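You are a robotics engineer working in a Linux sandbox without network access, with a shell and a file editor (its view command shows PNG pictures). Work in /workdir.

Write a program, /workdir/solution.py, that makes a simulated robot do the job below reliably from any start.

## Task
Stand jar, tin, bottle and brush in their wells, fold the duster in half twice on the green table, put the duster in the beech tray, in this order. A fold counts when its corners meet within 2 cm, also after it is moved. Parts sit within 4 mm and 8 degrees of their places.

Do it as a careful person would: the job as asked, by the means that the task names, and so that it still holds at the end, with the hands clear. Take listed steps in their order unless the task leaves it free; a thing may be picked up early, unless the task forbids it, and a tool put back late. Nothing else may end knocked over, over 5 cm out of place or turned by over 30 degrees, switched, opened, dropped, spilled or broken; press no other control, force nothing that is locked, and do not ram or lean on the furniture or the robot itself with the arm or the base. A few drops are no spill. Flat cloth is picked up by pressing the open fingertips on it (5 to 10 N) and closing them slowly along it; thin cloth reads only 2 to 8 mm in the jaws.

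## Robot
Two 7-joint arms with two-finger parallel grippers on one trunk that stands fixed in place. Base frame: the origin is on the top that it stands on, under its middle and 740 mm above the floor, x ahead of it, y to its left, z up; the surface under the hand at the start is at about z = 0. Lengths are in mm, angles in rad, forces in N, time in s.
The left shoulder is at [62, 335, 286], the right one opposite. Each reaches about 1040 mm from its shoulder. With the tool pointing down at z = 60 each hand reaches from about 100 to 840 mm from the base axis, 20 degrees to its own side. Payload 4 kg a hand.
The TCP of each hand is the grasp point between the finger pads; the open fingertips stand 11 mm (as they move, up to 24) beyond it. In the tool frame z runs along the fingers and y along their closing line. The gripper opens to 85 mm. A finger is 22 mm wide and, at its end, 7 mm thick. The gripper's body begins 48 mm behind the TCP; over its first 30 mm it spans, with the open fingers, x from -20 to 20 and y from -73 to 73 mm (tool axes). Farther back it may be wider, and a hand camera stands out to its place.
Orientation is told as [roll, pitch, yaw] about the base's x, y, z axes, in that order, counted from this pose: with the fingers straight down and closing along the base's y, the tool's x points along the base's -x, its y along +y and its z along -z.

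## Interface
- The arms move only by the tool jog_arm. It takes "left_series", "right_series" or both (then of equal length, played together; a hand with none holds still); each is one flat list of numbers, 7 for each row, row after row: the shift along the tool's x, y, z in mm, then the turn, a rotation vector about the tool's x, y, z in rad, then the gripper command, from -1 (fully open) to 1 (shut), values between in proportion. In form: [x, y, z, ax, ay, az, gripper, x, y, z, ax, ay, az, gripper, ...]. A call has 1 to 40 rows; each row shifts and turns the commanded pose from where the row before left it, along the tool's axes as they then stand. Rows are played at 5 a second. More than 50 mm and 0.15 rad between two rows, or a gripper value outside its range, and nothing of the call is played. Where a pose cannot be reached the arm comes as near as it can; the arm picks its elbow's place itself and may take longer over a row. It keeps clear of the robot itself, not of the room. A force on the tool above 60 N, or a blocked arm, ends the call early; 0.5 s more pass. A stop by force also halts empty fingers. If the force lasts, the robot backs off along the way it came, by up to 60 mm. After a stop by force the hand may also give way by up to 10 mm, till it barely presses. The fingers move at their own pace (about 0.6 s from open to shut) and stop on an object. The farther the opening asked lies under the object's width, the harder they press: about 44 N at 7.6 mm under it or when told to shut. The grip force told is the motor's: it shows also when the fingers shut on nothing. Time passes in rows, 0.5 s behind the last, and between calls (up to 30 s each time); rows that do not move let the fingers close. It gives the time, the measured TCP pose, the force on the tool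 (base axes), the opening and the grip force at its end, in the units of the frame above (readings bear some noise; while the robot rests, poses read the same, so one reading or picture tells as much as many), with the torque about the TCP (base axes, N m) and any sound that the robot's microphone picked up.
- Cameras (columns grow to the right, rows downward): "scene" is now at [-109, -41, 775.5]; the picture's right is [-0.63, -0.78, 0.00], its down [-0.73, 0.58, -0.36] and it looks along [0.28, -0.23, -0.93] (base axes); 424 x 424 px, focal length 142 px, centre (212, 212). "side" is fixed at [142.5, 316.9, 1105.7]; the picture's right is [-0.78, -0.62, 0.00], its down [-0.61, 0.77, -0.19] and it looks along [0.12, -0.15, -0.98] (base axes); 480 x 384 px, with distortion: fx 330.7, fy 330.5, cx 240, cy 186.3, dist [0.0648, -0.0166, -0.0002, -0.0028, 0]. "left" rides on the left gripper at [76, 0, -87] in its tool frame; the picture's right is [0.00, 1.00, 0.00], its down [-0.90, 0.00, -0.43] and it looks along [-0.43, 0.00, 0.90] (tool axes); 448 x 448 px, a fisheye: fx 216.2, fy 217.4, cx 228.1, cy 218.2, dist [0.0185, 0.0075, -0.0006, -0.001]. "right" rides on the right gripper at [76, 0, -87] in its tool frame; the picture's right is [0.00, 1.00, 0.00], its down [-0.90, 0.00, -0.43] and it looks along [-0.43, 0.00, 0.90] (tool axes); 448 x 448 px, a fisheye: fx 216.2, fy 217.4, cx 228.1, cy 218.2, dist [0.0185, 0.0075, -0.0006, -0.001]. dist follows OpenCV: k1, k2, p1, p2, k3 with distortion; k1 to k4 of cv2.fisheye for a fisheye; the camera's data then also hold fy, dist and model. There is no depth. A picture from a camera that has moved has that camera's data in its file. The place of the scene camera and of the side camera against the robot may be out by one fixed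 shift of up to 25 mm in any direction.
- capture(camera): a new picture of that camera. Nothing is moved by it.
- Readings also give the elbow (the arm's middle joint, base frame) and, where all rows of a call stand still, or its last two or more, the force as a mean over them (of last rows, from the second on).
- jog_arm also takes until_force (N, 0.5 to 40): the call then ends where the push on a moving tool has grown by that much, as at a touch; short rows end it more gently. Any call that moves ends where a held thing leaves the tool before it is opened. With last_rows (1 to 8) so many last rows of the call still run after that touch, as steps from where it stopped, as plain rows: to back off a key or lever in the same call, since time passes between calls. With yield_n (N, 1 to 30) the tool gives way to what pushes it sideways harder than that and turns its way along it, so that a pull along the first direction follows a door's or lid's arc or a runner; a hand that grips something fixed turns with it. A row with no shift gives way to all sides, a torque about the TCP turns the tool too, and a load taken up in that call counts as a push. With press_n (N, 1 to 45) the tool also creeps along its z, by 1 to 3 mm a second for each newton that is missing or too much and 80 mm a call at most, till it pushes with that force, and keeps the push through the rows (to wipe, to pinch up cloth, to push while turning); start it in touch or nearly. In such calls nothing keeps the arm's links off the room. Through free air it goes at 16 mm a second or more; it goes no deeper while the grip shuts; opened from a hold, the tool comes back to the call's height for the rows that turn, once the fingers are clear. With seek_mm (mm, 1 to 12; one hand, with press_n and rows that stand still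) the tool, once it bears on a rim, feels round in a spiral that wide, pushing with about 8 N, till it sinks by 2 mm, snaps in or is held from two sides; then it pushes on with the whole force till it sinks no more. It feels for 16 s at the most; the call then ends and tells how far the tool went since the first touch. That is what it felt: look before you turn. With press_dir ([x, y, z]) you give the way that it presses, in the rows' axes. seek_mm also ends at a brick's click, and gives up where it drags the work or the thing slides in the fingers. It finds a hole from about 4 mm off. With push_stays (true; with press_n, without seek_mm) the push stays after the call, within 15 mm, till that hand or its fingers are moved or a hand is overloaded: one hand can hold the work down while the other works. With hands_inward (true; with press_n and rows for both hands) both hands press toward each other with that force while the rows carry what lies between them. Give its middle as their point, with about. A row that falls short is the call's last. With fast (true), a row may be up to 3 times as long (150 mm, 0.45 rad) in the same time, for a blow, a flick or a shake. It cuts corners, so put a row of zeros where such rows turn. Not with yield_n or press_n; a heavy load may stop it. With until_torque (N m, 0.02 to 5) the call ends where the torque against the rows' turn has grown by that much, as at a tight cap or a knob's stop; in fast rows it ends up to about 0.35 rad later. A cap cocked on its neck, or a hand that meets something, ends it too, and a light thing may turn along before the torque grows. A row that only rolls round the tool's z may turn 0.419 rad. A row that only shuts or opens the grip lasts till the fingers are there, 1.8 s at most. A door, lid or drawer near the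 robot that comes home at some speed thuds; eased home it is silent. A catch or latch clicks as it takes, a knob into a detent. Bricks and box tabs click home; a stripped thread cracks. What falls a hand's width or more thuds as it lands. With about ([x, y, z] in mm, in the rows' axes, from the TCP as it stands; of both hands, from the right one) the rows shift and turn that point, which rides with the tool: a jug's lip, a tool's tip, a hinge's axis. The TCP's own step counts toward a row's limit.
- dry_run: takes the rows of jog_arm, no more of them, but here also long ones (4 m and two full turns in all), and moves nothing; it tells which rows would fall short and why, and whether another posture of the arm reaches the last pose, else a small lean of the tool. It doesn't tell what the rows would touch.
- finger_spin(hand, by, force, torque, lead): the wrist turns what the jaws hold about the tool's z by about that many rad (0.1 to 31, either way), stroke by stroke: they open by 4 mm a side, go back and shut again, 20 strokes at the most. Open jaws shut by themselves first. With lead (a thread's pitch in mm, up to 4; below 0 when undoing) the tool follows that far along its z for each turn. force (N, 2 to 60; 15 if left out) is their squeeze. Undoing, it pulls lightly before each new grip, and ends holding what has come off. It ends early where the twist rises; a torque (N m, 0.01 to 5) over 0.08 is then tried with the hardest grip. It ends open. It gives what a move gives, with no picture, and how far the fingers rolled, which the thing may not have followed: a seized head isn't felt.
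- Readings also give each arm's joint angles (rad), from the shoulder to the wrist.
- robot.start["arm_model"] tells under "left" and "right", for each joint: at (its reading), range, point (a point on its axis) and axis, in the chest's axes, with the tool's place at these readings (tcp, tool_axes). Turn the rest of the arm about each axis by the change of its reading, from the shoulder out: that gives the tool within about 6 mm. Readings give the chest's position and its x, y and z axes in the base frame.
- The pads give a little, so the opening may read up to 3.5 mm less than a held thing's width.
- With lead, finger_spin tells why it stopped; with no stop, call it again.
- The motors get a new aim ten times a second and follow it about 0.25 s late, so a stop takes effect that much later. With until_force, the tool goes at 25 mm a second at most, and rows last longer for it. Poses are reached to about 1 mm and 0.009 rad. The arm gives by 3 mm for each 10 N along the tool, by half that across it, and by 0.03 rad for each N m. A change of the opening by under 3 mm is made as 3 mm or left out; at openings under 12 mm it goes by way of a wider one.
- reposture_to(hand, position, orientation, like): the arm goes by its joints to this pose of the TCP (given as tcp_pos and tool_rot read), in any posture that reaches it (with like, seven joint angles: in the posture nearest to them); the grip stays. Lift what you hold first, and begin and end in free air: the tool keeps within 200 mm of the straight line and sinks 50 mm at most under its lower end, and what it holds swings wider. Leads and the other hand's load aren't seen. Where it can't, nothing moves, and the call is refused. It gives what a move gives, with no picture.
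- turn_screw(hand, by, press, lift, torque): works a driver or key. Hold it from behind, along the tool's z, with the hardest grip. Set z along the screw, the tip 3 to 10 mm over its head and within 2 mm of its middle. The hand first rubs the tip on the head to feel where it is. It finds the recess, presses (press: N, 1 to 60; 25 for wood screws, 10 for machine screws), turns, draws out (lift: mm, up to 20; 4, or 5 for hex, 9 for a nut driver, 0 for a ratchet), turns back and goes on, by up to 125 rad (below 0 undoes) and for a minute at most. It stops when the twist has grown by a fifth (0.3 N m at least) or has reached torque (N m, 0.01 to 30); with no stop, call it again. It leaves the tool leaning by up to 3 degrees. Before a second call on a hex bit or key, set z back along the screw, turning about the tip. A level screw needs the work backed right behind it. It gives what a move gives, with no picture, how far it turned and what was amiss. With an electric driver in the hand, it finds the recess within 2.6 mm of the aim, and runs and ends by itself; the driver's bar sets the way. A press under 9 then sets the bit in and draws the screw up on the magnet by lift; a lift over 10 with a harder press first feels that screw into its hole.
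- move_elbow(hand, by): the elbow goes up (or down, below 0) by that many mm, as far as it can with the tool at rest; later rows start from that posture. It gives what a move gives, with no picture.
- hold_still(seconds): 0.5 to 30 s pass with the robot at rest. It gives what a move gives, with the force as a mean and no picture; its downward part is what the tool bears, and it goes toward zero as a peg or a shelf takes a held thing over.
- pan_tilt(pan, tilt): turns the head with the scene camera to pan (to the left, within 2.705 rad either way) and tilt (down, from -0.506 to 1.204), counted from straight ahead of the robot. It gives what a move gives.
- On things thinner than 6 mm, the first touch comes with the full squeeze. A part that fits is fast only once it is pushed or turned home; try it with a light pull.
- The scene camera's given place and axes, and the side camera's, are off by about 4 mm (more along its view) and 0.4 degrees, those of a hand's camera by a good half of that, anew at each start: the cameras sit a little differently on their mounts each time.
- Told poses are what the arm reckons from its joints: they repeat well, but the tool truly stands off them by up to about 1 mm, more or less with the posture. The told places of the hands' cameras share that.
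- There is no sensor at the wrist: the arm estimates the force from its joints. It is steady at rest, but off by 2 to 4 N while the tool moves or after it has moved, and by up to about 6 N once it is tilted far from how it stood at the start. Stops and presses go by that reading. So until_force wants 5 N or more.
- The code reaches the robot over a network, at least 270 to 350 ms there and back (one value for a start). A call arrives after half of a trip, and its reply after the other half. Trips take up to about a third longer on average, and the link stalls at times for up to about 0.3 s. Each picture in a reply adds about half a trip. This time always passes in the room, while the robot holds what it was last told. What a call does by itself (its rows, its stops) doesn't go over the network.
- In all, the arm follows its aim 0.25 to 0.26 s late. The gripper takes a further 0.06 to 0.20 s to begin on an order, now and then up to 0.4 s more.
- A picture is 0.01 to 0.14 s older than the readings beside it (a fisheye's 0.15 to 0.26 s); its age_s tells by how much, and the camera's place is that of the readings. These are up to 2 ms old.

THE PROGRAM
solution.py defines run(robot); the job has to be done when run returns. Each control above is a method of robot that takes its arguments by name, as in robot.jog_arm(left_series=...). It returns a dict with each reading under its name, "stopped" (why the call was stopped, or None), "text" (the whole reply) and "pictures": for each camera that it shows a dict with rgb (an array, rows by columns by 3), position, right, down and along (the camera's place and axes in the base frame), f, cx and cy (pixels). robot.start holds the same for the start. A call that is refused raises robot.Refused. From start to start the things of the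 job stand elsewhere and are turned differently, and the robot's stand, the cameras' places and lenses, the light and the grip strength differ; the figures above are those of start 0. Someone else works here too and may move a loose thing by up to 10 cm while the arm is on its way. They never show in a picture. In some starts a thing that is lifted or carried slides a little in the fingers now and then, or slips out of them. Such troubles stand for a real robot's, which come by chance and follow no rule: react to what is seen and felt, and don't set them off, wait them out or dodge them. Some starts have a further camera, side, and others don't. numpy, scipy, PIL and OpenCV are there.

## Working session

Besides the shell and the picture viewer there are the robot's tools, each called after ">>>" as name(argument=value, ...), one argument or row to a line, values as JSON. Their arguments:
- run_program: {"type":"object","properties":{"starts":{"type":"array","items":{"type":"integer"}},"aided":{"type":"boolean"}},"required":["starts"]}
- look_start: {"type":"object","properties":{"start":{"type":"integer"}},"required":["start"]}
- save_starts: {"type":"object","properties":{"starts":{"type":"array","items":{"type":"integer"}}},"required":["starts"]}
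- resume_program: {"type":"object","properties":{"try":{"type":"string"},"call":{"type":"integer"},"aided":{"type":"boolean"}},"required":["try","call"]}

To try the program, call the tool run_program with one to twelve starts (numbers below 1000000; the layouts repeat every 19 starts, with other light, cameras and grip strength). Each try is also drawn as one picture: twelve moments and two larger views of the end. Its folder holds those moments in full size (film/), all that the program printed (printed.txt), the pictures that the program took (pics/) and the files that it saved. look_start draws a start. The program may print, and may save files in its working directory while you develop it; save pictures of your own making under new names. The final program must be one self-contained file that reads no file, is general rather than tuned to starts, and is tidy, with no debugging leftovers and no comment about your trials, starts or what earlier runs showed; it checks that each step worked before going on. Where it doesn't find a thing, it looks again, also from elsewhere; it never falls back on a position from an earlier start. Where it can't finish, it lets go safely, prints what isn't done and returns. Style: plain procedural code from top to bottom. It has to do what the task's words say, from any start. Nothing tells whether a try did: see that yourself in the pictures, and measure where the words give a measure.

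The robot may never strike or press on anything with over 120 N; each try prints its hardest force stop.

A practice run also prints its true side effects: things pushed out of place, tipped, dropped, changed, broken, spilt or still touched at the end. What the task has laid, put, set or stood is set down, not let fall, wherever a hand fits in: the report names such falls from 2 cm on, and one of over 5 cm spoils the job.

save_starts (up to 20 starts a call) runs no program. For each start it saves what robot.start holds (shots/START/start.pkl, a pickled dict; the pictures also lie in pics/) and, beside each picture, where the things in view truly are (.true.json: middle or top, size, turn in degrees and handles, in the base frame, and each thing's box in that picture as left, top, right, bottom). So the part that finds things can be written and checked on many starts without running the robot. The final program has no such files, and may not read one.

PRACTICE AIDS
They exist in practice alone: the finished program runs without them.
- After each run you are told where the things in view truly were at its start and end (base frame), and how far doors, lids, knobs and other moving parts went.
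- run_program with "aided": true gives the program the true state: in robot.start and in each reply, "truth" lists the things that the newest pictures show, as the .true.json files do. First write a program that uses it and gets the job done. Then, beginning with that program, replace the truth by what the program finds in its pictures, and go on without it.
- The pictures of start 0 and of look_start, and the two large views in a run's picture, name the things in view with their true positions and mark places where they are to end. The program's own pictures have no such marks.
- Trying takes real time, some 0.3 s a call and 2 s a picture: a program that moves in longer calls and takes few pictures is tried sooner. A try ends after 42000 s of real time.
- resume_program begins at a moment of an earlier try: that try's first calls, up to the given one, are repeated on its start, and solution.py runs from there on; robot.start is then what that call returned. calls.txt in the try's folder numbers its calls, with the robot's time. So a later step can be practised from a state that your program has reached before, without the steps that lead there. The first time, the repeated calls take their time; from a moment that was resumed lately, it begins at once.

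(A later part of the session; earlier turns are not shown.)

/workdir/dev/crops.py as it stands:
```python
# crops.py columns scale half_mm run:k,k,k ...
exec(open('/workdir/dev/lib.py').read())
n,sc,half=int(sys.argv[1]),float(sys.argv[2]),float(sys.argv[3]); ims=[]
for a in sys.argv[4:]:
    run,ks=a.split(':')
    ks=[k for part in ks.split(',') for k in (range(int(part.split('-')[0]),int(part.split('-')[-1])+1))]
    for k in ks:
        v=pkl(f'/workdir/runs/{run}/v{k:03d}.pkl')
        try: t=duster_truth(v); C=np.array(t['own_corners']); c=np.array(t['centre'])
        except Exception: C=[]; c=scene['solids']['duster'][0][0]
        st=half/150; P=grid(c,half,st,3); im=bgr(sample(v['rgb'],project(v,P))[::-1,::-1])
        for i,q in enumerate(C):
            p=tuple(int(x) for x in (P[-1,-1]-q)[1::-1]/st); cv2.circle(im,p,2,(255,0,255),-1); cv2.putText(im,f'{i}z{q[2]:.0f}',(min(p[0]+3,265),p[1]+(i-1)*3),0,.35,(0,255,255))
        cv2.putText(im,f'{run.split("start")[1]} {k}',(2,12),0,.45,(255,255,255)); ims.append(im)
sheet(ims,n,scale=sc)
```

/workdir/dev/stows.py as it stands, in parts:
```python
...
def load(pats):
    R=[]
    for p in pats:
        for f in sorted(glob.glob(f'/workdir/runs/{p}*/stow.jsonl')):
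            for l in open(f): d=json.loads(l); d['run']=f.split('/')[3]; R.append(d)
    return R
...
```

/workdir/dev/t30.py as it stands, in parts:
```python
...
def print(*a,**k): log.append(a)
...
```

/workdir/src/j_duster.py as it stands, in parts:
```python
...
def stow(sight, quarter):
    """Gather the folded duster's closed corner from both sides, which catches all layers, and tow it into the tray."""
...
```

```bash
cd /workdir; cat > dev/t43.py <<'E'
import json,glob,sys,numpy as np
ac=lambda v:np.array([-v[1],v[0]])
for run in sys.argv[1:]:
  for f in sorted(glob.glob(f'/workdir/runs/{run}_*/stow.jsonl')):
    R=[json.loads(l) for l in open(f.replace('stow','rec'))]
    for l in open(f):
        D=json.loads(l); F=D['f']
        if not D['states'] or not F: continue
        E=D['states'][0]; r=[r for r in R if r['v']==E['v'] and r['stage']==2][0]
        C=np.array(r['C']); way=np.array(D['way'][:2]); out=-np.array(E['q']['closed'][:2])
        side=ac(way)*np.sign(ac(way)@out); line=-side; sign=np.sign(ac(line)@-way)
        H=np.array(F['C']); top=[i for i in range(4) if np.sign(H[i,1])==sign]; bot=[i for i in range(4) if i not in top]
        top.sort(key=lambda i:H[i,2]); bot.sort(key=lambda i:-H[i,2]); o=bot+top
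        P=np.c_[(C[:,:2]-C[:,:2].mean(0))@-way,(C[:,:2]-C[:,:2].mean(0))@side,C[:,2]][o].round().astype(int)
        H2=np.c_[np.abs(H[:,1]),-H[:,0],H[:,2]][o]
        print(f.split('/')[3][9:],int(F['o']),len(D['again']),'half',H2.tolist(),'\n        quarter',P.tolist(),'top-bot',(P[2:].mean(0)-P[:2].mean(0))[:2],o,'lean',r.get('leans'),'swing',round(r.get('swing',0),1))
E
python3 dev/t43.py 128
```

```text
39 56 0 half [[159, 3, 7], [149, 8, 1], [163, -2, 1], [153, 0, 7]] 
        quarter [[-10, 5, 1], [7, -12, 2], [8, 4, 3], [-5, 3, 9]] top-bot [3. 7.] [2, 1, 0, 3] lean [[0.29, 0.38, 0.0], [0.46, -0.11, 0.0]] swing -1.1
40 32 2 half [[150, -10, 3], [157, -5, 1], [159, -18, 1], [159, -13, 5]] 
        quarter [[-18, 6, 2], [13, -8, 1], [12, -9, 3], [-8, 11, 4]] top-bot [4.5 2. ] [3, 2, 1, 0] lean [[0.33, 0.33, 0.0], [0.4, -0.26, 0.0]] swing 0.7
40 32 0 half [[157, -9, 6], [158, -17, 1], [158, -18, 1], [158, -10, 4]] 
        quarter [[-10, 10, 3], [4, -7, 1], [3, -5, 2], [3, 1, 5]] top-bot [ 6.  -3.5] [2, 3, 0, 1] lean [[-0.19, 0.44, 0.0], [0.33, 0.35, 0.0]] swing -0.2
41 56 0 half [[160, 0, 5], [157, -5, 1], [158, -4, 1], [155, -2, 2]] 
        quarter [[-14, 6, 1], [5, -9, 1], [7, 4, 1], [2, -1, 4]] top-bot [9. 3.] [2, 3, 0, 1] lean [[0.34, 0.09, 0.0], [0.14, -0.46, 0.0]] swing 0.0
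42 40 2 half [[155, -10, 2], [162, -13, 1], [152, -2, 1], [157, 0, 4]] 
        quarter [[-16, 8, 1], [9, -6, 1], [11, -10, 1], [-4, 8, 1]] top-bot [ 7. -2.] [3, 0, 1, 2] lean [[-0.47, -0.06, 0.0], [0.15, -0.4, 0.0]] swing -0.8
43 56 0 half [[156, 5, 2], [159, 2, 1], [156, 2, 7], [156, 7, 10]] 
        quarter [[-6, -7, 1], [8, -12, 2], [10, -3, 11], [-12, 21, 10]] top-bot [-2.  18.5] [3, 2, 1, 0] lean [[0.3, 0.4, 0.0], [-0.3, 0.4, 0.0]] swing -0.5
46 32 0 half [[156, -8, 3], [158, -12, 1], [156, -9, 1], [160, -23, 1]] 
        quarter [[-7, 7, 1], [4, -8, 2], [-3, 12, 3], [7, -11, 3]] top-bot [3.5 1. ] [1, 0, 2, 3] lean [[0.35, 0.33, 0.0], [0.44, -0.19, 0.0]] swing -1.3
48 40 1 half [[155, -3, 1], [160, 0, 1], [132, -16, 3], [161, -5, 5]] 
        quarter [[-1, 9, 1], [-18, 17, 4], [-14, -15, 8], [32, -11, 8]] top-bot [ 18.5 -26. ] [1, 2, 3, 0] lean [[0.35, 0.33, 0.0], [0.44, -0.19, 0.0]] swing -1.4
51 56 0 half [[154, 0, 2], [156, -1, 1], [158, -12, 1], [159, 1, 1]] 
        quarter [[-21, 11, 2], [-5, 12, 1], [18, -20, 3], [8, -3, 1]] top-bot [ 26. -23.] [3, 0, 1, 2] lean [[0.4, 0.3, 0.0], [0.4, -0.3, 0.0]] swing -1.2
52 40 0 half [[118, -46, 6], [161, -3, 1], [161, -7, 1], [151, -2, 15]] 
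        quarter [[-4, -56, 2], [-32, 55, 4], [37, -25, 1], [-1, 26, 8]] top-bot [36.  1.] [1, 0, 2, 3] lean [[-0.46, -0.14, 0.0], [0.21, -0.33, 0.0]] swing -0.5
55 56 0 half [[151, 4, 2], [157, -5, 1], [162, 1, 1], [156, -4, 1]] 
        quarter [[-26, 24, 1], [7, -4, 1], [8, -10, 7], [10, -10, 2]] top-bot [ 18.5 -20. ] [1, 2, 0, 3] lean [[0.35, 0.33, 0.0], [0.44, -0.19, 0.0]] swing -0.2
55 40 0 half [[131, -13, 2], [161, -11, 1], [152, -8, 8], [156, -7, 10]] 
        quarter [[-15, 9, 4], [7, -1, 2], [5, -5, 14], [3, -3, 15]] top-bot [ 8. -8.] [3, 2, 1, 0] lean [[-0.03, 0.48, 0.0], [0.34, 0.16, 0.0]] swing -0.5
```

```bash
cd /workdir; cat src/b_model.py | sed -n 1,156p; grep -n "def ground" -A12 src/e_survey.py
```

```text
# ---------------------------------------------------------------- the arms' shape and reach

def elbow_and_wrist(hand, pose):
    """Where elbow and wrist stand at this pose when the elbow is up."""
    position, axes = pose
    wrist = position - HAND * axes[..., 2]
    span = np.clip(norm(wrist - SHOULDER[hand]), 150.0, UPPER_ARM + FOREARM - 0.1)[..., None]
    toward = unit(wrist - SHOULDER[hand])
    along = (UPPER_ARM ** 2 - FOREARM ** 2 + span ** 2) / (2 * span)
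    upward = unit(UP - toward * toward[..., 2:])
    return SHOULDER[hand] + toward * along + upward * np.sqrt(np.maximum(UPPER_ARM ** 2 - along ** 2, 0)), wrist


def joint_angles(hand, pose):
    """The seven joint angles at this pose when the elbow is up."""
    elbow, wrist = elbow_and_wrist(hand, pose)
    bearing = angle_of(wrist - SHOULDER[hand])
    outward = heading(bearing)
    upper, fore = elbow - SHOULDER[hand], unit(wrist - elbow)
    lift = np.arctan2(np.sum(upper * outward, -1), upper[..., 2])
    slope = np.arctan2(np.sum(fore * outward, -1), fore[..., 2]) % (2 * np.pi)
    frame = np.stack([np.cross(across(outward), fore), across(outward), fore], -2)
    local = frame @ (pose[1] * [-1, -1, 1])
    bend = np.arccos(np.clip(local[..., 2, 2], -1, 1))
    twist = np.arctan2(local[..., 1, 2], local[..., 0, 2])
    roll = np.arctan2(local[..., 2, 1], -local[..., 2, 0])
    back = np.abs(twist) > np.pi / 2
    twist, bend, roll = wrap(twist + np.pi * back), np.where(back, -bend, bend), wrap(roll + np.pi * back)
    side = SIDE[hand]
    return np.stack([-side * bearing, lift, 0 * lift, slope - lift, side * twist, bend, side * roll], -1)


def strain(hand, pose):
    """0 for a pose that the arm holds with ease, 1 and more for one that it should not try."""
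    position, axes = pose
    elbow, wrist = elbow_and_wrist(hand, pose)
    span = norm(wrist - SHOULDER[hand])
    bearing = angle_of(wrist - SHOULDER[hand])
    bend = np.arccos(np.clip(np.sum(unit(wrist - elbow) * axes[..., 2], -1), -1, 1))
    spin = np.abs(wrap(facing_of(axes) - bearing))
    limits = [(span - 670) / 52, (310 - span) / 52, (bend - 1.65) / 0.3, (spin - 2.2) / 0.55,
              (np.abs(bearing) - 2.0) / 0.5, (200 - norm((wrist - SHOULDER[hand])[..., :2])) / 70,
              (160 - norm((position - SHOULDER[hand])[..., :2])) / 45]
    return np.maximum(np.max(limits, axis=0), 0) ** 2


def lean_of(axes):
    """The level vector along which the wrist leans, as long as the lean's angle."""
    back = -axes[..., 2]
    return unit(at_height(back)) * np.arccos(np.clip(back[..., 2:], -1, 1))


def facing_of(axes):
    """The angle toward which the camera would stand if the tool did not lean."""
    back, x = -axes[..., 2], axes[..., 0]
    return angle_of(x - back * x[..., 2:] / (1 + back[..., 2:]))


def arm_balls(hand, pose):
    """Balls that cover the arm at this pose: their middles and radii."""
    position, axes = pose
    elbow, wrist = elbow_and_wrist(hand, pose)
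    shoulder = SHOULDER[hand] + 0 * wrist
    links = [shoulder - UP * z for z in (240, 160, 80)]
    links += [shoulder + (elbow - shoulder) * s for s in np.linspace(0, 1, 6)]
    links += [elbow + (wrist - elbow) * s for s in (0.25, 0.5, 0.75, 1)]
    parts = np.array([[0, 0, -245, 46], [0, 0, -180, 42], [0, 0, -120, 40], [80, 0, -101, 22], [62, 25, -155, 26],
                      [62, -25, -155, 26], [-40, 0, -101, 24], [0, 44, -62, 28], [0, -44, -62, 28], [0, 0, 0, 24]], float)
    middles = np.concatenate([np.stack(links, -2), in_base(pose, parts[:, :3])], -2)
    return middles, np.concatenate([np.full(len(links), 50.0), parts[:, 3]])


def in_base(pose, points):
    """Points of the tool's frame in the base frame."""
    return pose[0][..., None, :] + points @ np.swapaxes(pose[1], -1, -2)


def distances(these, those):
    """The distance of each of these points from each of those."""
    squares = np.sum(these ** 2, -1)[..., :, None] + np.sum(those ** 2, -1)[..., None, :]
    return np.sqrt(np.maximum(squares - 2 * these @ np.swapaxes(those, -1, -2), 0))


def ball_gaps(hand, pose, other_pose):
    """The gap between each ball of this arm and each ball of the other one."""
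    mine, my_radii = arm_balls(hand, pose)
    theirs, their_radii = arm_balls(OTHER[hand], other_pose)
    return distances(mine, theirs) - my_radii[:, None] - their_radii


def arm_gap(hand, pose, other_pose):
    """The least gap between this arm and the other one."""
    return ball_gaps(hand, pose, other_pose).min((-1, -2))


def room_gap(hand, pose):
    """The least gap between the arm and the mast, its own foot, or the room beyond the table's back and ends."""
    middles, radii = arm_balls(hand, pose)
    middle, angle, length, width = scene["table"]
    front = -across(heading(angle))
    gaps = [np.min(distances(middles, MAST[:, :3]) - MAST[:, 3], -1) - radii,
            (middles - middle) @ front + width / 2 + 30 - radii,
            length / 2 + 280 - np.abs((middles - middle) @ heading(angle)) - radii]
    own = norm((middles[..., 13:, :] - SHOULDER[hand])[..., :2]) - 50 - radii[13:]
    return np.minimum(np.min(gaps, axis=(0, -1)), np.min(own, -1))


def feet_gap(points):
    """The level distance of points from the feet of the arms and of the mast."""
    return np.min([norm((points - foot)[..., :2]) - 55 for foot in (*SHOULDER.values(), MAST[0, :3], MAST[3, :3])], 0)


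def hand_hull(opening):
    """Points all over the outside of the hand, in the tool's frame; the fingertips come first."""
    half, tip = opening / 2, tip_length(opening)
    outline = [(half, tip, 11), (half + 7, tip, 11), (half + 8, tip - 18, 11), (half + 13, tip - 35, 14),
               (half + 30, tip - 45, 17), (half / 2 + 52, -52, 17), (72, -78, 17), (half, tip - 35, 17),
               (20, -48, 20), (0, -48, 20), (38, -105, 20)]
    points = [(x * a, y * b, z) for y, z, x in outline for a in (-1, 1) for b in (-1, 1)]
    parts = [(65, 12, -84), (98, 12, -96), (88, 12, -120), (55, 16, -82), (-56, 18, -82), (-56, 18, -121),
             (82, 46, -138), (82, 46, -172), (40, 46, -138)]
    points += [(x, y * b, z) for x, y, z in parts for b in (-1, 0, 1)]
    points += [(46 * math.cos(a), 46 * math.sin(a), z) for a in np.arange(8) * np.pi / 4 for z in (-150, -200, -250)]
    return np.array(points, float)


def things_gap(points, leave_out=()):
    """The least gap between these points and the things on the table."""
    gap = np.full(points.shape[:-1], 300.0)
    for name, (box, height) in scene["solids"].items():
        if name not in leave_out:
            level, above = box_distance(points, box), points[..., 2] - height
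            if name == "tray":
                level = np.maximum(level, -5 - level)
            outside = np.hypot(np.maximum(level, 0), np.maximum(above, 0))
            gap = np.minimum(gap, outside + np.minimum(np.maximum(level, above), 0))
    return gap.min(-1)


def tight(gap, least, ample):
    """0 for an ample gap, 1 and more for one that is too small."""
    return np.maximum((ample - gap) / (ample - least), 0) ** 2


def missed_cost(hand, pose):
    """A cost for poses like those that the arm has failed to reach."""
    return sum(3 * np.exp(-(norm(pose[0] - position) / 70) ** 2 - 2 * np.sum((pose[1] - axes) ** 2, (-1, -2)))
               for position, axes in arm.get((hand, "missed"), []))


def pose_cost(hand, pose):
    """How hard a pose is for one arm while the other is parked; from 1 on it should not be tried."""
    return (strain(hand, pose) + tight(room_gap(hand, pose), 15, 60) + missed_cost(hand, pose)
            + tight(arm_gap(hand, pose, scene["park"][OTHER[hand]]), 25, 80))
120:def ground(points, margin=0.0):
121-    """The height of what a thing would rest on at these points, leaving the wells aside."""
122-    under = [box_distance(points, scene["solids"][name][0]) < margin for name in ("holder", "board", "tray")]
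123-    return np.select(under, [HOLDER_TOP, BOARD_TOP, TRAY_FLOOR], 0.0)
124-
125-
126-def lying_foot(name, middles, axis):
127-    """The middle of the thing's foot when it lies along the axis with its middle over these points."""
128-    under = [ground(middles + axis * s * HEIGHT[name]) for s in (-0.35, 0, 0.35)]
129-    return at_height(middles, np.maximum(under[1], (under[0] + under[2]) / 2) + RADIUS[name]) - axis * HEIGHT[name] / 2
130-
131-
132-def in_well(name):
```

```bash
cd /workdir; cat src/c_motion.py; grep -n "def look_at" -B22 -A32 src/d_vision.py
```

```text
# ---------------------------------------------------------------- motion

def note(reply):
    """Keep the readings of a reply."""
    arm["readings"] = reply
    for hand in HANDS:
        axes = Rotation.from_euler("xyz", reply[hand + "_tool_rot"]).as_matrix() @ TOOL_DOWN
        arm[hand, "pose"] = np.array(reply[hand + "_tcp_pos"], float), axes
    return reply


def pose_of(hand):
    return arm[hand, "pose"]


def aim_of(hand):
    """The pose from which the next row counts: it differs from the true one while the hand presses."""
    return arm.get((hand, "aim"), pose_of(hand))


def opening_of(hand):
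    return arm["readings"][hand + "_opening"]


def shifted(pose, shift):
    return pose[0] + shift, pose[1]


def rows_along(paths, openings, step):
    """Cut the hands' paths into rows of equal number."""
    rows = {hand: [] for hand in paths}
    now = {hand: aim_of(hand) + (arm[hand, "opening"],) for hand in paths}
    for index in range(len(next(iter(paths.values())))):
        goal = {hand: tuple(paths[hand][index]) + (openings[hand][index],) for hand in paths}
        turns = {hand: turn_between(now[hand][1], goal[hand][1]) for hand in paths}
        count = max(max(1, math.ceil(norm(goal[hand][0] - now[hand][0]) / step), math.ceil(norm(turns[hand]) / 0.14))
                    for hand in paths)
        for hand in paths:
            for part in range(count):
                axes = now[hand][1] @ turn(turns[hand] * part / count)
                opening = now[hand][2] + (goal[hand][2] - now[hand][2]) * (part + 1) / count
                rows[hand].append([*((goal[hand][0] - now[hand][0]) / count @ axes), *(turns[hand] / count),
                                   np.clip(1 - opening / 42.5, -1, 1)])
        now = goal
    return rows


def jog(paths, openings=None, step=45.0, pressing=False, **options):
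    """Take the hands through their lists of poses together. Tells whether they got to the end."""
    if openings is None:
        openings = {hand: [arm[hand, "opening"]] * len(paths[hand]) for hand in paths}
    rows = rows_along(paths, openings, step)
    arrived = True
    for first in range(0, len(next(iter(rows.values()))), 40):
        series = {hand + "_series": [float(v) for row in rows[hand][first:first + 40] for v in row] for hand in rows}
        reply = note(arm["robot"].jog_arm(**series, **options))
        for hand in rows:
            arm[hand, "opening"] = 42.5 * (1 - series[hand + "_series"][-1])
            arm.pop((hand, "aim"), None)
        if reply["stopped"] or "out of reach" in reply["text"]:
            arrived = False
            break
    if arrived and pressing:
        for hand in paths:
            arm[hand, "aim"] = tuple(paths[hand][-1])
    return arrived


def move(hand, *poses, opening=None, **options):
    """Take one hand through these poses in straight lines."""
    opening = arm[hand, "opening"] if opening is None else opening
    arm[hand, "opening"] = opening
    return jog({hand: poses}, **options)


def set_opening(hand, opening, rows=1):
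    """Open or shut a hand where it stands."""
    return move(hand, *[aim_of(hand)] * rows, opening=opening)


def to_polar(hand, pose):
    """A pose as seen from the arm's foot: bearing, radius, height, lean outward and sideways, spin."""
    offset = at_height(pose[0] - SHOULDER[hand])
    bearing, lean = angle_of(offset), lean_of(pose[1])
    return np.array([bearing, norm(offset), pose[0][2], lean @ heading(bearing), lean @ across(heading(bearing)),
                     wrap(facing_of(pose[1]) - bearing)])


def from_polar(hand, polar):
    bearing, radius, height, outward, sideways, spin = np.moveaxis(np.asarray(polar, float), -1, 0)
    way = heading(bearing)
    lean = way * outward[..., None] + across(way) * sideways[..., None]
    return at_height(SHOULDER[hand] + way * radius[..., None], height), tool_axes(bearing + spin, lean)


def polar_ends(hand, goal):
    """The present pose and the goal in polar terms, with the spins counted as the wrist joint counts them."""
    start, end = to_polar(hand, aim_of(hand)), to_polar(hand, goal)
    present = -SIDE[hand] * arm["readings"][hand + "_joint angles"][6]
    start[5] = present + wrap(start[5] - present)
    wrist_bearing = angle_of(elbow_and_wrist(hand, goal)[1] - SHOULDER[hand])
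    wanted = wrap(facing_of(goal[1]) - wrist_bearing)
    end[5] = wanted + wrap(end[5] - wanted)
    return start, end


def polar_path(hand, stations):
    """Poses along curves round the arm's foot through these polar stations."""
    polars = []
    for a, b in zip(stations, stations[1:]):
        positions, axes = from_polar(hand, np.linspace(a, b, 11))
        length = max(norm(np.diff(positions, axis=0)).max() / 44,
                     max(norm(turn_between(p, q)) for p, q in zip(axes, axes[1:])) / 0.135)
        polars += list(np.linspace(a, b, 1 + max(1, math.ceil(10 * length)))[1:])
    return from_polar(hand, np.array(polars))


def way_to(hand, goal, opening, lowest):
    """Poses along a low way to the goal that keeps the hand clear of everything, and what it holds over the table."""
    start, end = polar_ends(hand, goal)
    hull = np.concatenate([hand_hull(arm[hand, "opening"] if opening is None else opening), arm[hand, "load"]])
    holding_something = len(arm[hand, "load"]) > 0 or arm[hand, "opening"] < 1
    ways = []
    for floor in (lowest, lowest + 25, lowest + 50, lowest + 80, lowest + 120):
        first, last = (np.r_[s[:2], max(s[2], floor), s[3:]] for s in (start, end))
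        for radius, rise in ((None, 0), (300, 0), (400, 0), (520, 0), (300, 120), (400, 120), (520, 120)):
            between = [first + (last - first) * s for s in (0.2, 0.8) if radius]
            stations = [first, *(np.r_[s[0], radius, s[2] + rise, s[3:]] for s in between), last]
            path = polar_path(hand, [first] + stations)
            points = in_base(path, hull)
            cost = np.max(strain(hand, path) + tight(room_gap(hand, path), 15, 60)
                          + tight(arm_gap(hand, path, pose_of(OTHER[hand])), 25, 80)
                          + 3 * tight(np.minimum(things_gap(points), points[..., 2].min(-1)), 5, 16)
                          + holding_something * np.minimum(tight(-box_distance(path[0], scene["table"]), 0, 60), 1))
            ways.append((max(cost, 0.4) + 0.2 * bool(radius) + floor / 1000, stations))
            if cost < 0.4:
                break
    stations = min(ways, key=lambda way: way[0])[1]
    return zip(*polar_path(hand, [start] + [s for s in stations if norm(s - start) > 0 and norm(s - end) > 0] + [end]))


def travel(hand, goal, opening=None, lowest=150.0, step=45.0):
    """Swing a hand to a pose. If a joint is at its end, sort the joints out and go on."""
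    for attempt in range(3):
        if attempt or wrist_is_flipped(hand):
            sort_joints(hand)
        if move(hand, *way_to(hand, goal, opening, lowest), opening=opening, step=step):
            raise_elbow(hand, 130)
            return
        if arm["readings"]["stopped"]:
            break
    arm[hand, "missed"].append(goal)
    raise Trouble(f"the {hand} hand did not get there: {arm['readings']['stopped'] or 'out of reach'}")


def wrist_is_flipped(hand):
    twist, bend = arm["readings"][hand + "_joint angles"][4:6]
    return abs(twist) > 2.1 and bend < -0.3


def sort_joints(hand):
    """Bring the arm back to its usual posture, at a high pose with the wrist nearly straight, where that takes little room."""
    present = to_polar(hand, pose_of(hand))
    polars = np.array([[present[0] + swing, radius, 300, -lean, 0, np.clip(present[5], -1, 1)]
                       for swing in (0, -0.4, 0.4, -0.8, 0.8) for radius in range(380, 601, 20) for lean in np.arange(0.3, 1.2, 0.05)])
    poses = from_polar(hand, polars)
    costs = (strain(hand, poses) + tight(room_gap(hand, poses), 60, 150) + 4 * np.abs(joint_angles(hand, poses)[:, 5] - 0.25)
             + tight(arm_gap(hand, poses, pose_of(OTHER[hand])), 60, 150) + 0.2 * np.abs(polars[:, 0] - present[0]))
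    pose = from_polar(hand, polars[np.argmin(costs)])
    move(hand, *way_to(hand, pose, None, 250.0))
    print("sort", hand, arm["readings"][hand + "_joint angles"])  # DEBUG
    reposture(hand, pose)
    print("sorted", hand, arm["readings"][hand + "_joint angles"])  # DEBUG


def raise_elbow(hand, slack):
    """Bring the elbow back up if it has swung aside by more than `slack`."""
    stray = elbow_and_wrist(hand, pose_of(hand))[0] - arm["readings"][hand + "_elbow"]
    if norm(stray) > slack and stray[2] > 6:
        note(arm["robot"].move_elbow(hand=hand, by=float(stray[2])))


def reposture(hand, goal):
    """Go to a pose in free air by the joints, ending with the elbow up."""
    angles = Rotation.from_matrix(goal[1] @ TOOL_DOWN).as_euler("xyz")
    try:
        note(arm["robot"].reposture_to(hand=hand, position=goal[0].tolist(), orientation=angles.tolist(),
                                       like=joint_angles(hand, goal).tolist()))
    except arm["robot"].Refused as refusal:
        raise Trouble(f"the {hand} hand cannot get there: {refusal}") from refusal
    arm.pop((hand, "aim"), None)


def choose_parks():
    """Give each arm a high pose on its own side that is out of the other's way."""
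    scene["park"] = {}
    for hand in HANDS:
        bearings = SIDE[hand] * np.arange(1.6, -0.1, -0.1)
        poses = from_polar(hand, [[bearing, 300, 330, 0, 0, 0] for bearing in bearings])
        gaps = room_gap(hand, poses)
        best = int(np.argmax(gaps >= min(100, gaps.max())))
        scene["park"][hand] = poses[0][best], poses[1][best]


def park(hand):
    if norm(pose_of(hand)[0] - scene["park"][hand][0]) > 20:
        travel(hand, scene["park"][hand])
        raise_elbow(hand, 70)


def go(hand, goal, **options):
    """Travel to a pose with the other arm parked."""
    park(OTHER[hand])
    travel(hand, goal, **options)
81-
82-def above(value, limit, softness):
83-    """A soft step from 0 to 1 where the value passes the limit."""
84-    return 0.5 + 0.5 * np.tanh((value - limit) / softness)
85-
86-
87-def colours_of(rgb):
88-    """For each colour that matters here, how surely (0 to 1) each pixel shows it."""
89-    red, light, blue = np.moveaxis(np.log(rgb + 6), -1, 0)
90-    red, blue = red - light, blue - light
91-    plain = above(red, -0.09, 0.04) * above(-red, -0.2, 0.06) * above(blue, -0.33, 0.08) * above(-blue, -0.1, 0.05)
92-    return {"felt": above(-red, 0.14, 0.07) * above(-blue, -0.05, 0.06) * above(blue - red, -0.1, 0.1),
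93-            "wood": above(red, 0.04, 0.07) * above(red - blue, 0.25, 0.1),
94-            "blue": above(blue, 0.1, 0.06) * above(blue - red, 0.25, 0.1),
95-            "red": above(red, 0.5, 0.15) * above(red + blue, 0.4, 0.15),
96-            "yellow": above(-blue - 1.6 * red, 0.22, 0.1) * above(red, -0.06, 0.04) * above(light, 4.3, 0.2),
97-            "amber": above(red, 0.3, 0.1) * above(-red - blue, -0.45, 0.15) * above(-light, -4.9, 0.2),
98-            "pale": plain * above(light, 4.65, 0.15),
99-            "black": plain * above(-light, -4.7, 0.15),
100-            "dark": above(-light, -4.45, 0.2)}
101-
102-
103:def look_at(target, distance, hands=HANDS, slant=0.0, side=None, spin=None):
104-    """Take a picture with a hand's camera this far from the target.
105-
106-    As nearly as the arm can, it looks down at this slant, from this side, with the hand spun this far.
107-    """
108-    facings, leans, sides = (a.ravel() for a in np.meshgrid(np.arange(20) * np.pi / 10, [0.0, 0.1, 0.2, 0.35, 0.55, 0.75],
109-                                                            np.arange(12) * np.pi / 6))
110-    best = None
111-    for hand in hands:
112-        bearing = angle_of(target - SHOULDER[hand])
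113-        axes = tool_axes(bearing + facings, leans[:, None] * heading(bearing + sides))
114-        poses = target - axes[..., 2] * distance - axes @ CAMERA_AT, axes
115-        points, spins = in_base(poses, np.concatenate([hand_hull(85), arm[hand, "load"]])), wrap(facings)
116-        costs = (3 * pose_cost(hand, poses) + np.abs(leans - slant)
117-                 + tight(np.minimum(things_gap(points), points[..., 2].min(-1)), 15, 30)
118-                 + 0.03 * np.abs(spins - to_polar(hand, pose_of(hand))[5]) + norm(poses[0] - pose_of(hand)[0]) / 5000
119-                 + (0.1 * spins ** 2 if spin is None else 0.5 * np.abs(spins - spin))
120-                 + (0 if side is None else 0.2 * np.abs(wrap(bearing + sides - side))))
121-        index = np.argmin(costs)
122-        if best is None or costs[index] < best[0]:
123-            best = costs[index], hand, (poses[0][index], axes[index])
124-    cost, hand, pose = best
125-    if cost > 4:
126-        raise Trouble("no camera can be brought there")
127-    go(hand, pose, opening=None if len(arm[hand, "load"]) else 85.0)
128-    return capture(hand)
129-
130-
131-def grid(middle, half, step, z=0.0):
132-    """Points of a level square; the first index runs along x, the second along y."""
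133-    steps = np.arange(-half, half + step / 2, step)
134-    return at_height(np.stack(np.meshgrid(middle[0] + steps, middle[1] + steps, indexing="ij"), -1), z)
135-
```

```bash
cd /workdir; python3 - <<'E'
import json,glob,numpy as np
for f in sorted(glob.glob('/workdir/runs/128_*/stow.jsonl')):
    R=[json.loads(l) for l in open(f.replace('stow','rec'))]
    for l in open(f):
        D=json.loads(l)
        if 'tray' in D:
            E=D['states'][-1]; import pickle
            v=pickle.load(open(f.replace('stow.jsonl',f'v{E["v"]:03d}.pkl'),'rb')); T=v['truth']; T=T['things'] if isinstance(T,dict) else T
            C=np.array([t for t in T if 'duster' in t['name'] and 'centre' in t][0]['own_corners']); m=np.array(D['tray']['m']); w=np.array(D['tray']['way']); a=np.array([-w[1],w[0],0])
            print(f[17:28],np.c_[(C-m)@w,(C-m)@a].round().tolist())
E
python3 dev/crops.py 6 0.8 200 128_start41:64,66 128_start48:33,35,39,41 128_start54:40,42 128_start51:58,60 128_start42:45,47 2>&1 | tail -3; grep -h "^sight" runs/128_start41/log.txt | tail -8 | cut -c1-60; grep -h "^sight" runs/128_start48/log.txt | cut -c1-40 | tr '\n' ';'
```

```text
_start39/st [[-96.0, 11.0], [-89.0, 22.0], [-94.0, 8.0], [-87.0, -3.0]]
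_start40/st [[-100.0, -1.0], [-96.0, -31.0], [-95.0, -31.0], [-88.0, 50.0]]
_start40/st [[-95.0, -27.0], [-90.0, -34.0], [-99.0, 23.0], [-93.0, -18.0]]
_start41/st [[-99.0, -37.0], [-93.0, -40.0], [-94.0, -28.0], [-79.0, -54.0]]
_start42/st [[-100.0, -4.0], [-94.0, -14.0], [-95.0, 2.0], [-101.0, 21.0]]
_start46/st [[-97.0, 16.0], [-104.0, 7.0], [-97.0, 3.0], [-95.0, 21.0]]
_start48/st [[-110.0, -25.0], [-115.0, 16.0], [-109.0, 29.0], [-72.0, -1.0]]
_start55/st [[-94.0, -7.0], [-99.0, -12.0], [-103.0, -8.0], [-101.0, 14.0]]
sight v061 t=1119 area 0.20 whole True [(1.01, [377.0, 649.0
sight v062 t=1181 area 0.37 whole True [(1.02, [395.0, -206.
sight v063 t=1247 area 0.78 whole True [(1.02, [409.0, -394.
sight v064 t=1300 area 0.96 whole True [(1.02, [331.0, -186.
sight v065 t=1366 area 0.50 whole True [(1.02, [427.0, -76.0
sight v066 t=1415 area 0.50 whole True [(1.02, [409.0, -77.0
sight v068 t=1471 area 0.36 whole True [(0.94, [286.0, -31.0
sight v069 t=1473 area 0.37 whole True [(0.98, [286.0, -31.0
sight v028 t=227 area 0.16 whole True [];sight v030 t=293 area 0.38 whole True [(;sight v031 t=356 area 0.76 whole True [(;sight v032 t=424 area 0.51 whole True [(;sight v035 t=476 area 0.45 whole True [(;sight v036 t=478 area 0.46 whole True [(;sight v038 t=539 area 0.90 whole True [(;sight v039 t=600 area 0.98 whole True [(;sight v040 t=672 area 0.52 whole True [(;sight v041 t=722 area 0.43 whole True [(;sight v042 t=725 area 0.44 whole True [(;sight v043 t=786 area 0.70 whole True [(;sight v044 t=857 area 0.97 whole True [(;sight v046 t=930 area 0.52 whole True [(;sight v047 t=1016 area 0.28 whole True [;sight v049 t=1044 area 0.27 whole True [;sight v051 t=1081 area 0.27 whole True [;sight v056 t=1146 area 0.27 whole True [;sight v058 t=1153 area 0.27 whole True [;sight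 v059 t=1204 area 0.44 whole True [;sight v060 t=1277 area 0.55 whole True [;sight v061 t=1331 area 0.92 whole True [;
```

```bash
cd /workdir; python3 dev/crops.py 5 1.0 200 128_start41:65,66 128_start48:32,35,40,41 128_start54:40,42 128_start51:58,60 2>&1 | tail -3; grep -h -A14 "^sight v065" runs/128_start41/log.txt | cut -c1-200;  grep -h -A12 "^sight v032" runs/128_start48/log.txt | cut -c1-200
```

```text
sight v065 t=1366 area 0.50 whole True [(1.02, [427.0, -76.0]), (1.02, [197.0, -205.0])]
   true [[163.0, -196.0, 7.0], [167.0, -200.0, 1.0], [446.0, -49.0, 2.0], [433.0, -48.0, 14.0]] 0.49 gaps [8, 319, 317, 308, 307, 18]
half [134.2 124.7 130.5] [23.6 27.  23.7] [[155.8000030517578, 160.39999389648438], [158.5, 153.89999389648438]] [[-0.4, -1.5], [-2.3, -5.7]]
second plan 2.0
pair 2.0 127 [[305.0, -123.0, 0.0], [365.0, -235.0, 0.0]] -> [[221.0, -99.0, 11.0], [319.0, -181.0, 11.0]] [-0.64 -0.77  0.  ]
pressed {'left': -2.0, 'right': -2.0} [7.1, 11.0]
   [410] jog_arm t=1401.9 ['stopped in row 3 (right hand): the held thing left the tool; the commanded pose is now the measured one']
lifted [1.6, 0.0]
Looking again: the right hand has not caught the duster.
sight v066 t=1415 area 0.50 whole True [(1.02, [409.0, -77.0]), (1.02, [197.0, -191.0])]
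   true [[165.0, -180.0, 7.0], [170.0, -201.0, 1.0], [447.0, -58.0, 2.0], [419.0, -47.0, 11.0]] 0.5 gaps [22, 307, 312, 287, 293, 31]
half [136.6 132.8 137.5] [22.3 28.1 23.2] [[150.5, 155.39999389648438], [152.5, 148.8000030517578]] [[-8.2, -14.4], [-8.2, -14.1]]
second plan 1.95
pair 1.95 133 [[304.0, -122.0, 0.0], [364.0, -241.0, 0.0]] -> [[219.0, -97.0, 11.0], [321.0, -183.0, 11.0]] [-0.64 -0.77  0.  ]
pressed {'left': -2.0, 'right': -2.0} [7.1, 11.9]
sight v032 t=424 area 0.51 whole True [(1.02, [358.0, -29.0]), (1.02, [345.0, -293.0])]
   true [[382.0, -4.0, 1.0], [373.0, -15.0, 1.0], [357.0, -328.0, 4.0], [347.0, -296.0, 3.0]] 0.49 gaps [14, 325, 313, 294, 282, 34]
half [133.6 130.9 131.9] [24.4 28.2 25.1] [[159.39999389648438, 159.3000030517578], [156.0, 158.5]] [[2.9, -3.6], [-2.2, -0.4]]
second plan 2.59
pair 2.59 134 [[235.0, -160.0, 0.0], [368.0, -166.0, 0.0]] -> [[488.0, -14.0, 11.0], [512.0, -146.0, 11.0]] [0.98 0.17 0.  ]
pressed {'left': -2.0, 'right': -2.0} [6.9, 13.3]
lifted [3.2, 0.0]
Looking again: the right hand has not caught the duster.
sight v035 t=476 area 0.45 whole True [(1.02, [354.0, -49.0]), (1.02, [340.0, -277.0])]
   true [[379.0, -23.0, 1.0], [366.0, -26.0, 1.0], [349.0, -318.0, 5.0], [342.0, -285.0, 3.0]] 0.45 gaps [13, 297, 293, 265, 260, 34]
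sight v036 t=478 area 0.46 whole True [(1.02, [355.0, -48.0]), (1.02, [340.0, -278.0])]
   true [[379.0, -23.0, 1.0], [366.0, -26.0, 1.0], [349.0, -318.0, 5.0], [342.0, -285.0, 3.0]] 0.45 gaps [13, 297, 293, 265, 260, 34]
half [133.6 132.1 132. ] [23.9 27.7 19.4] [[146.3000030517578, 145.0], [143.5, 140.0]] [[-11.7, -19.3], [-16.0, -18.5]]
```

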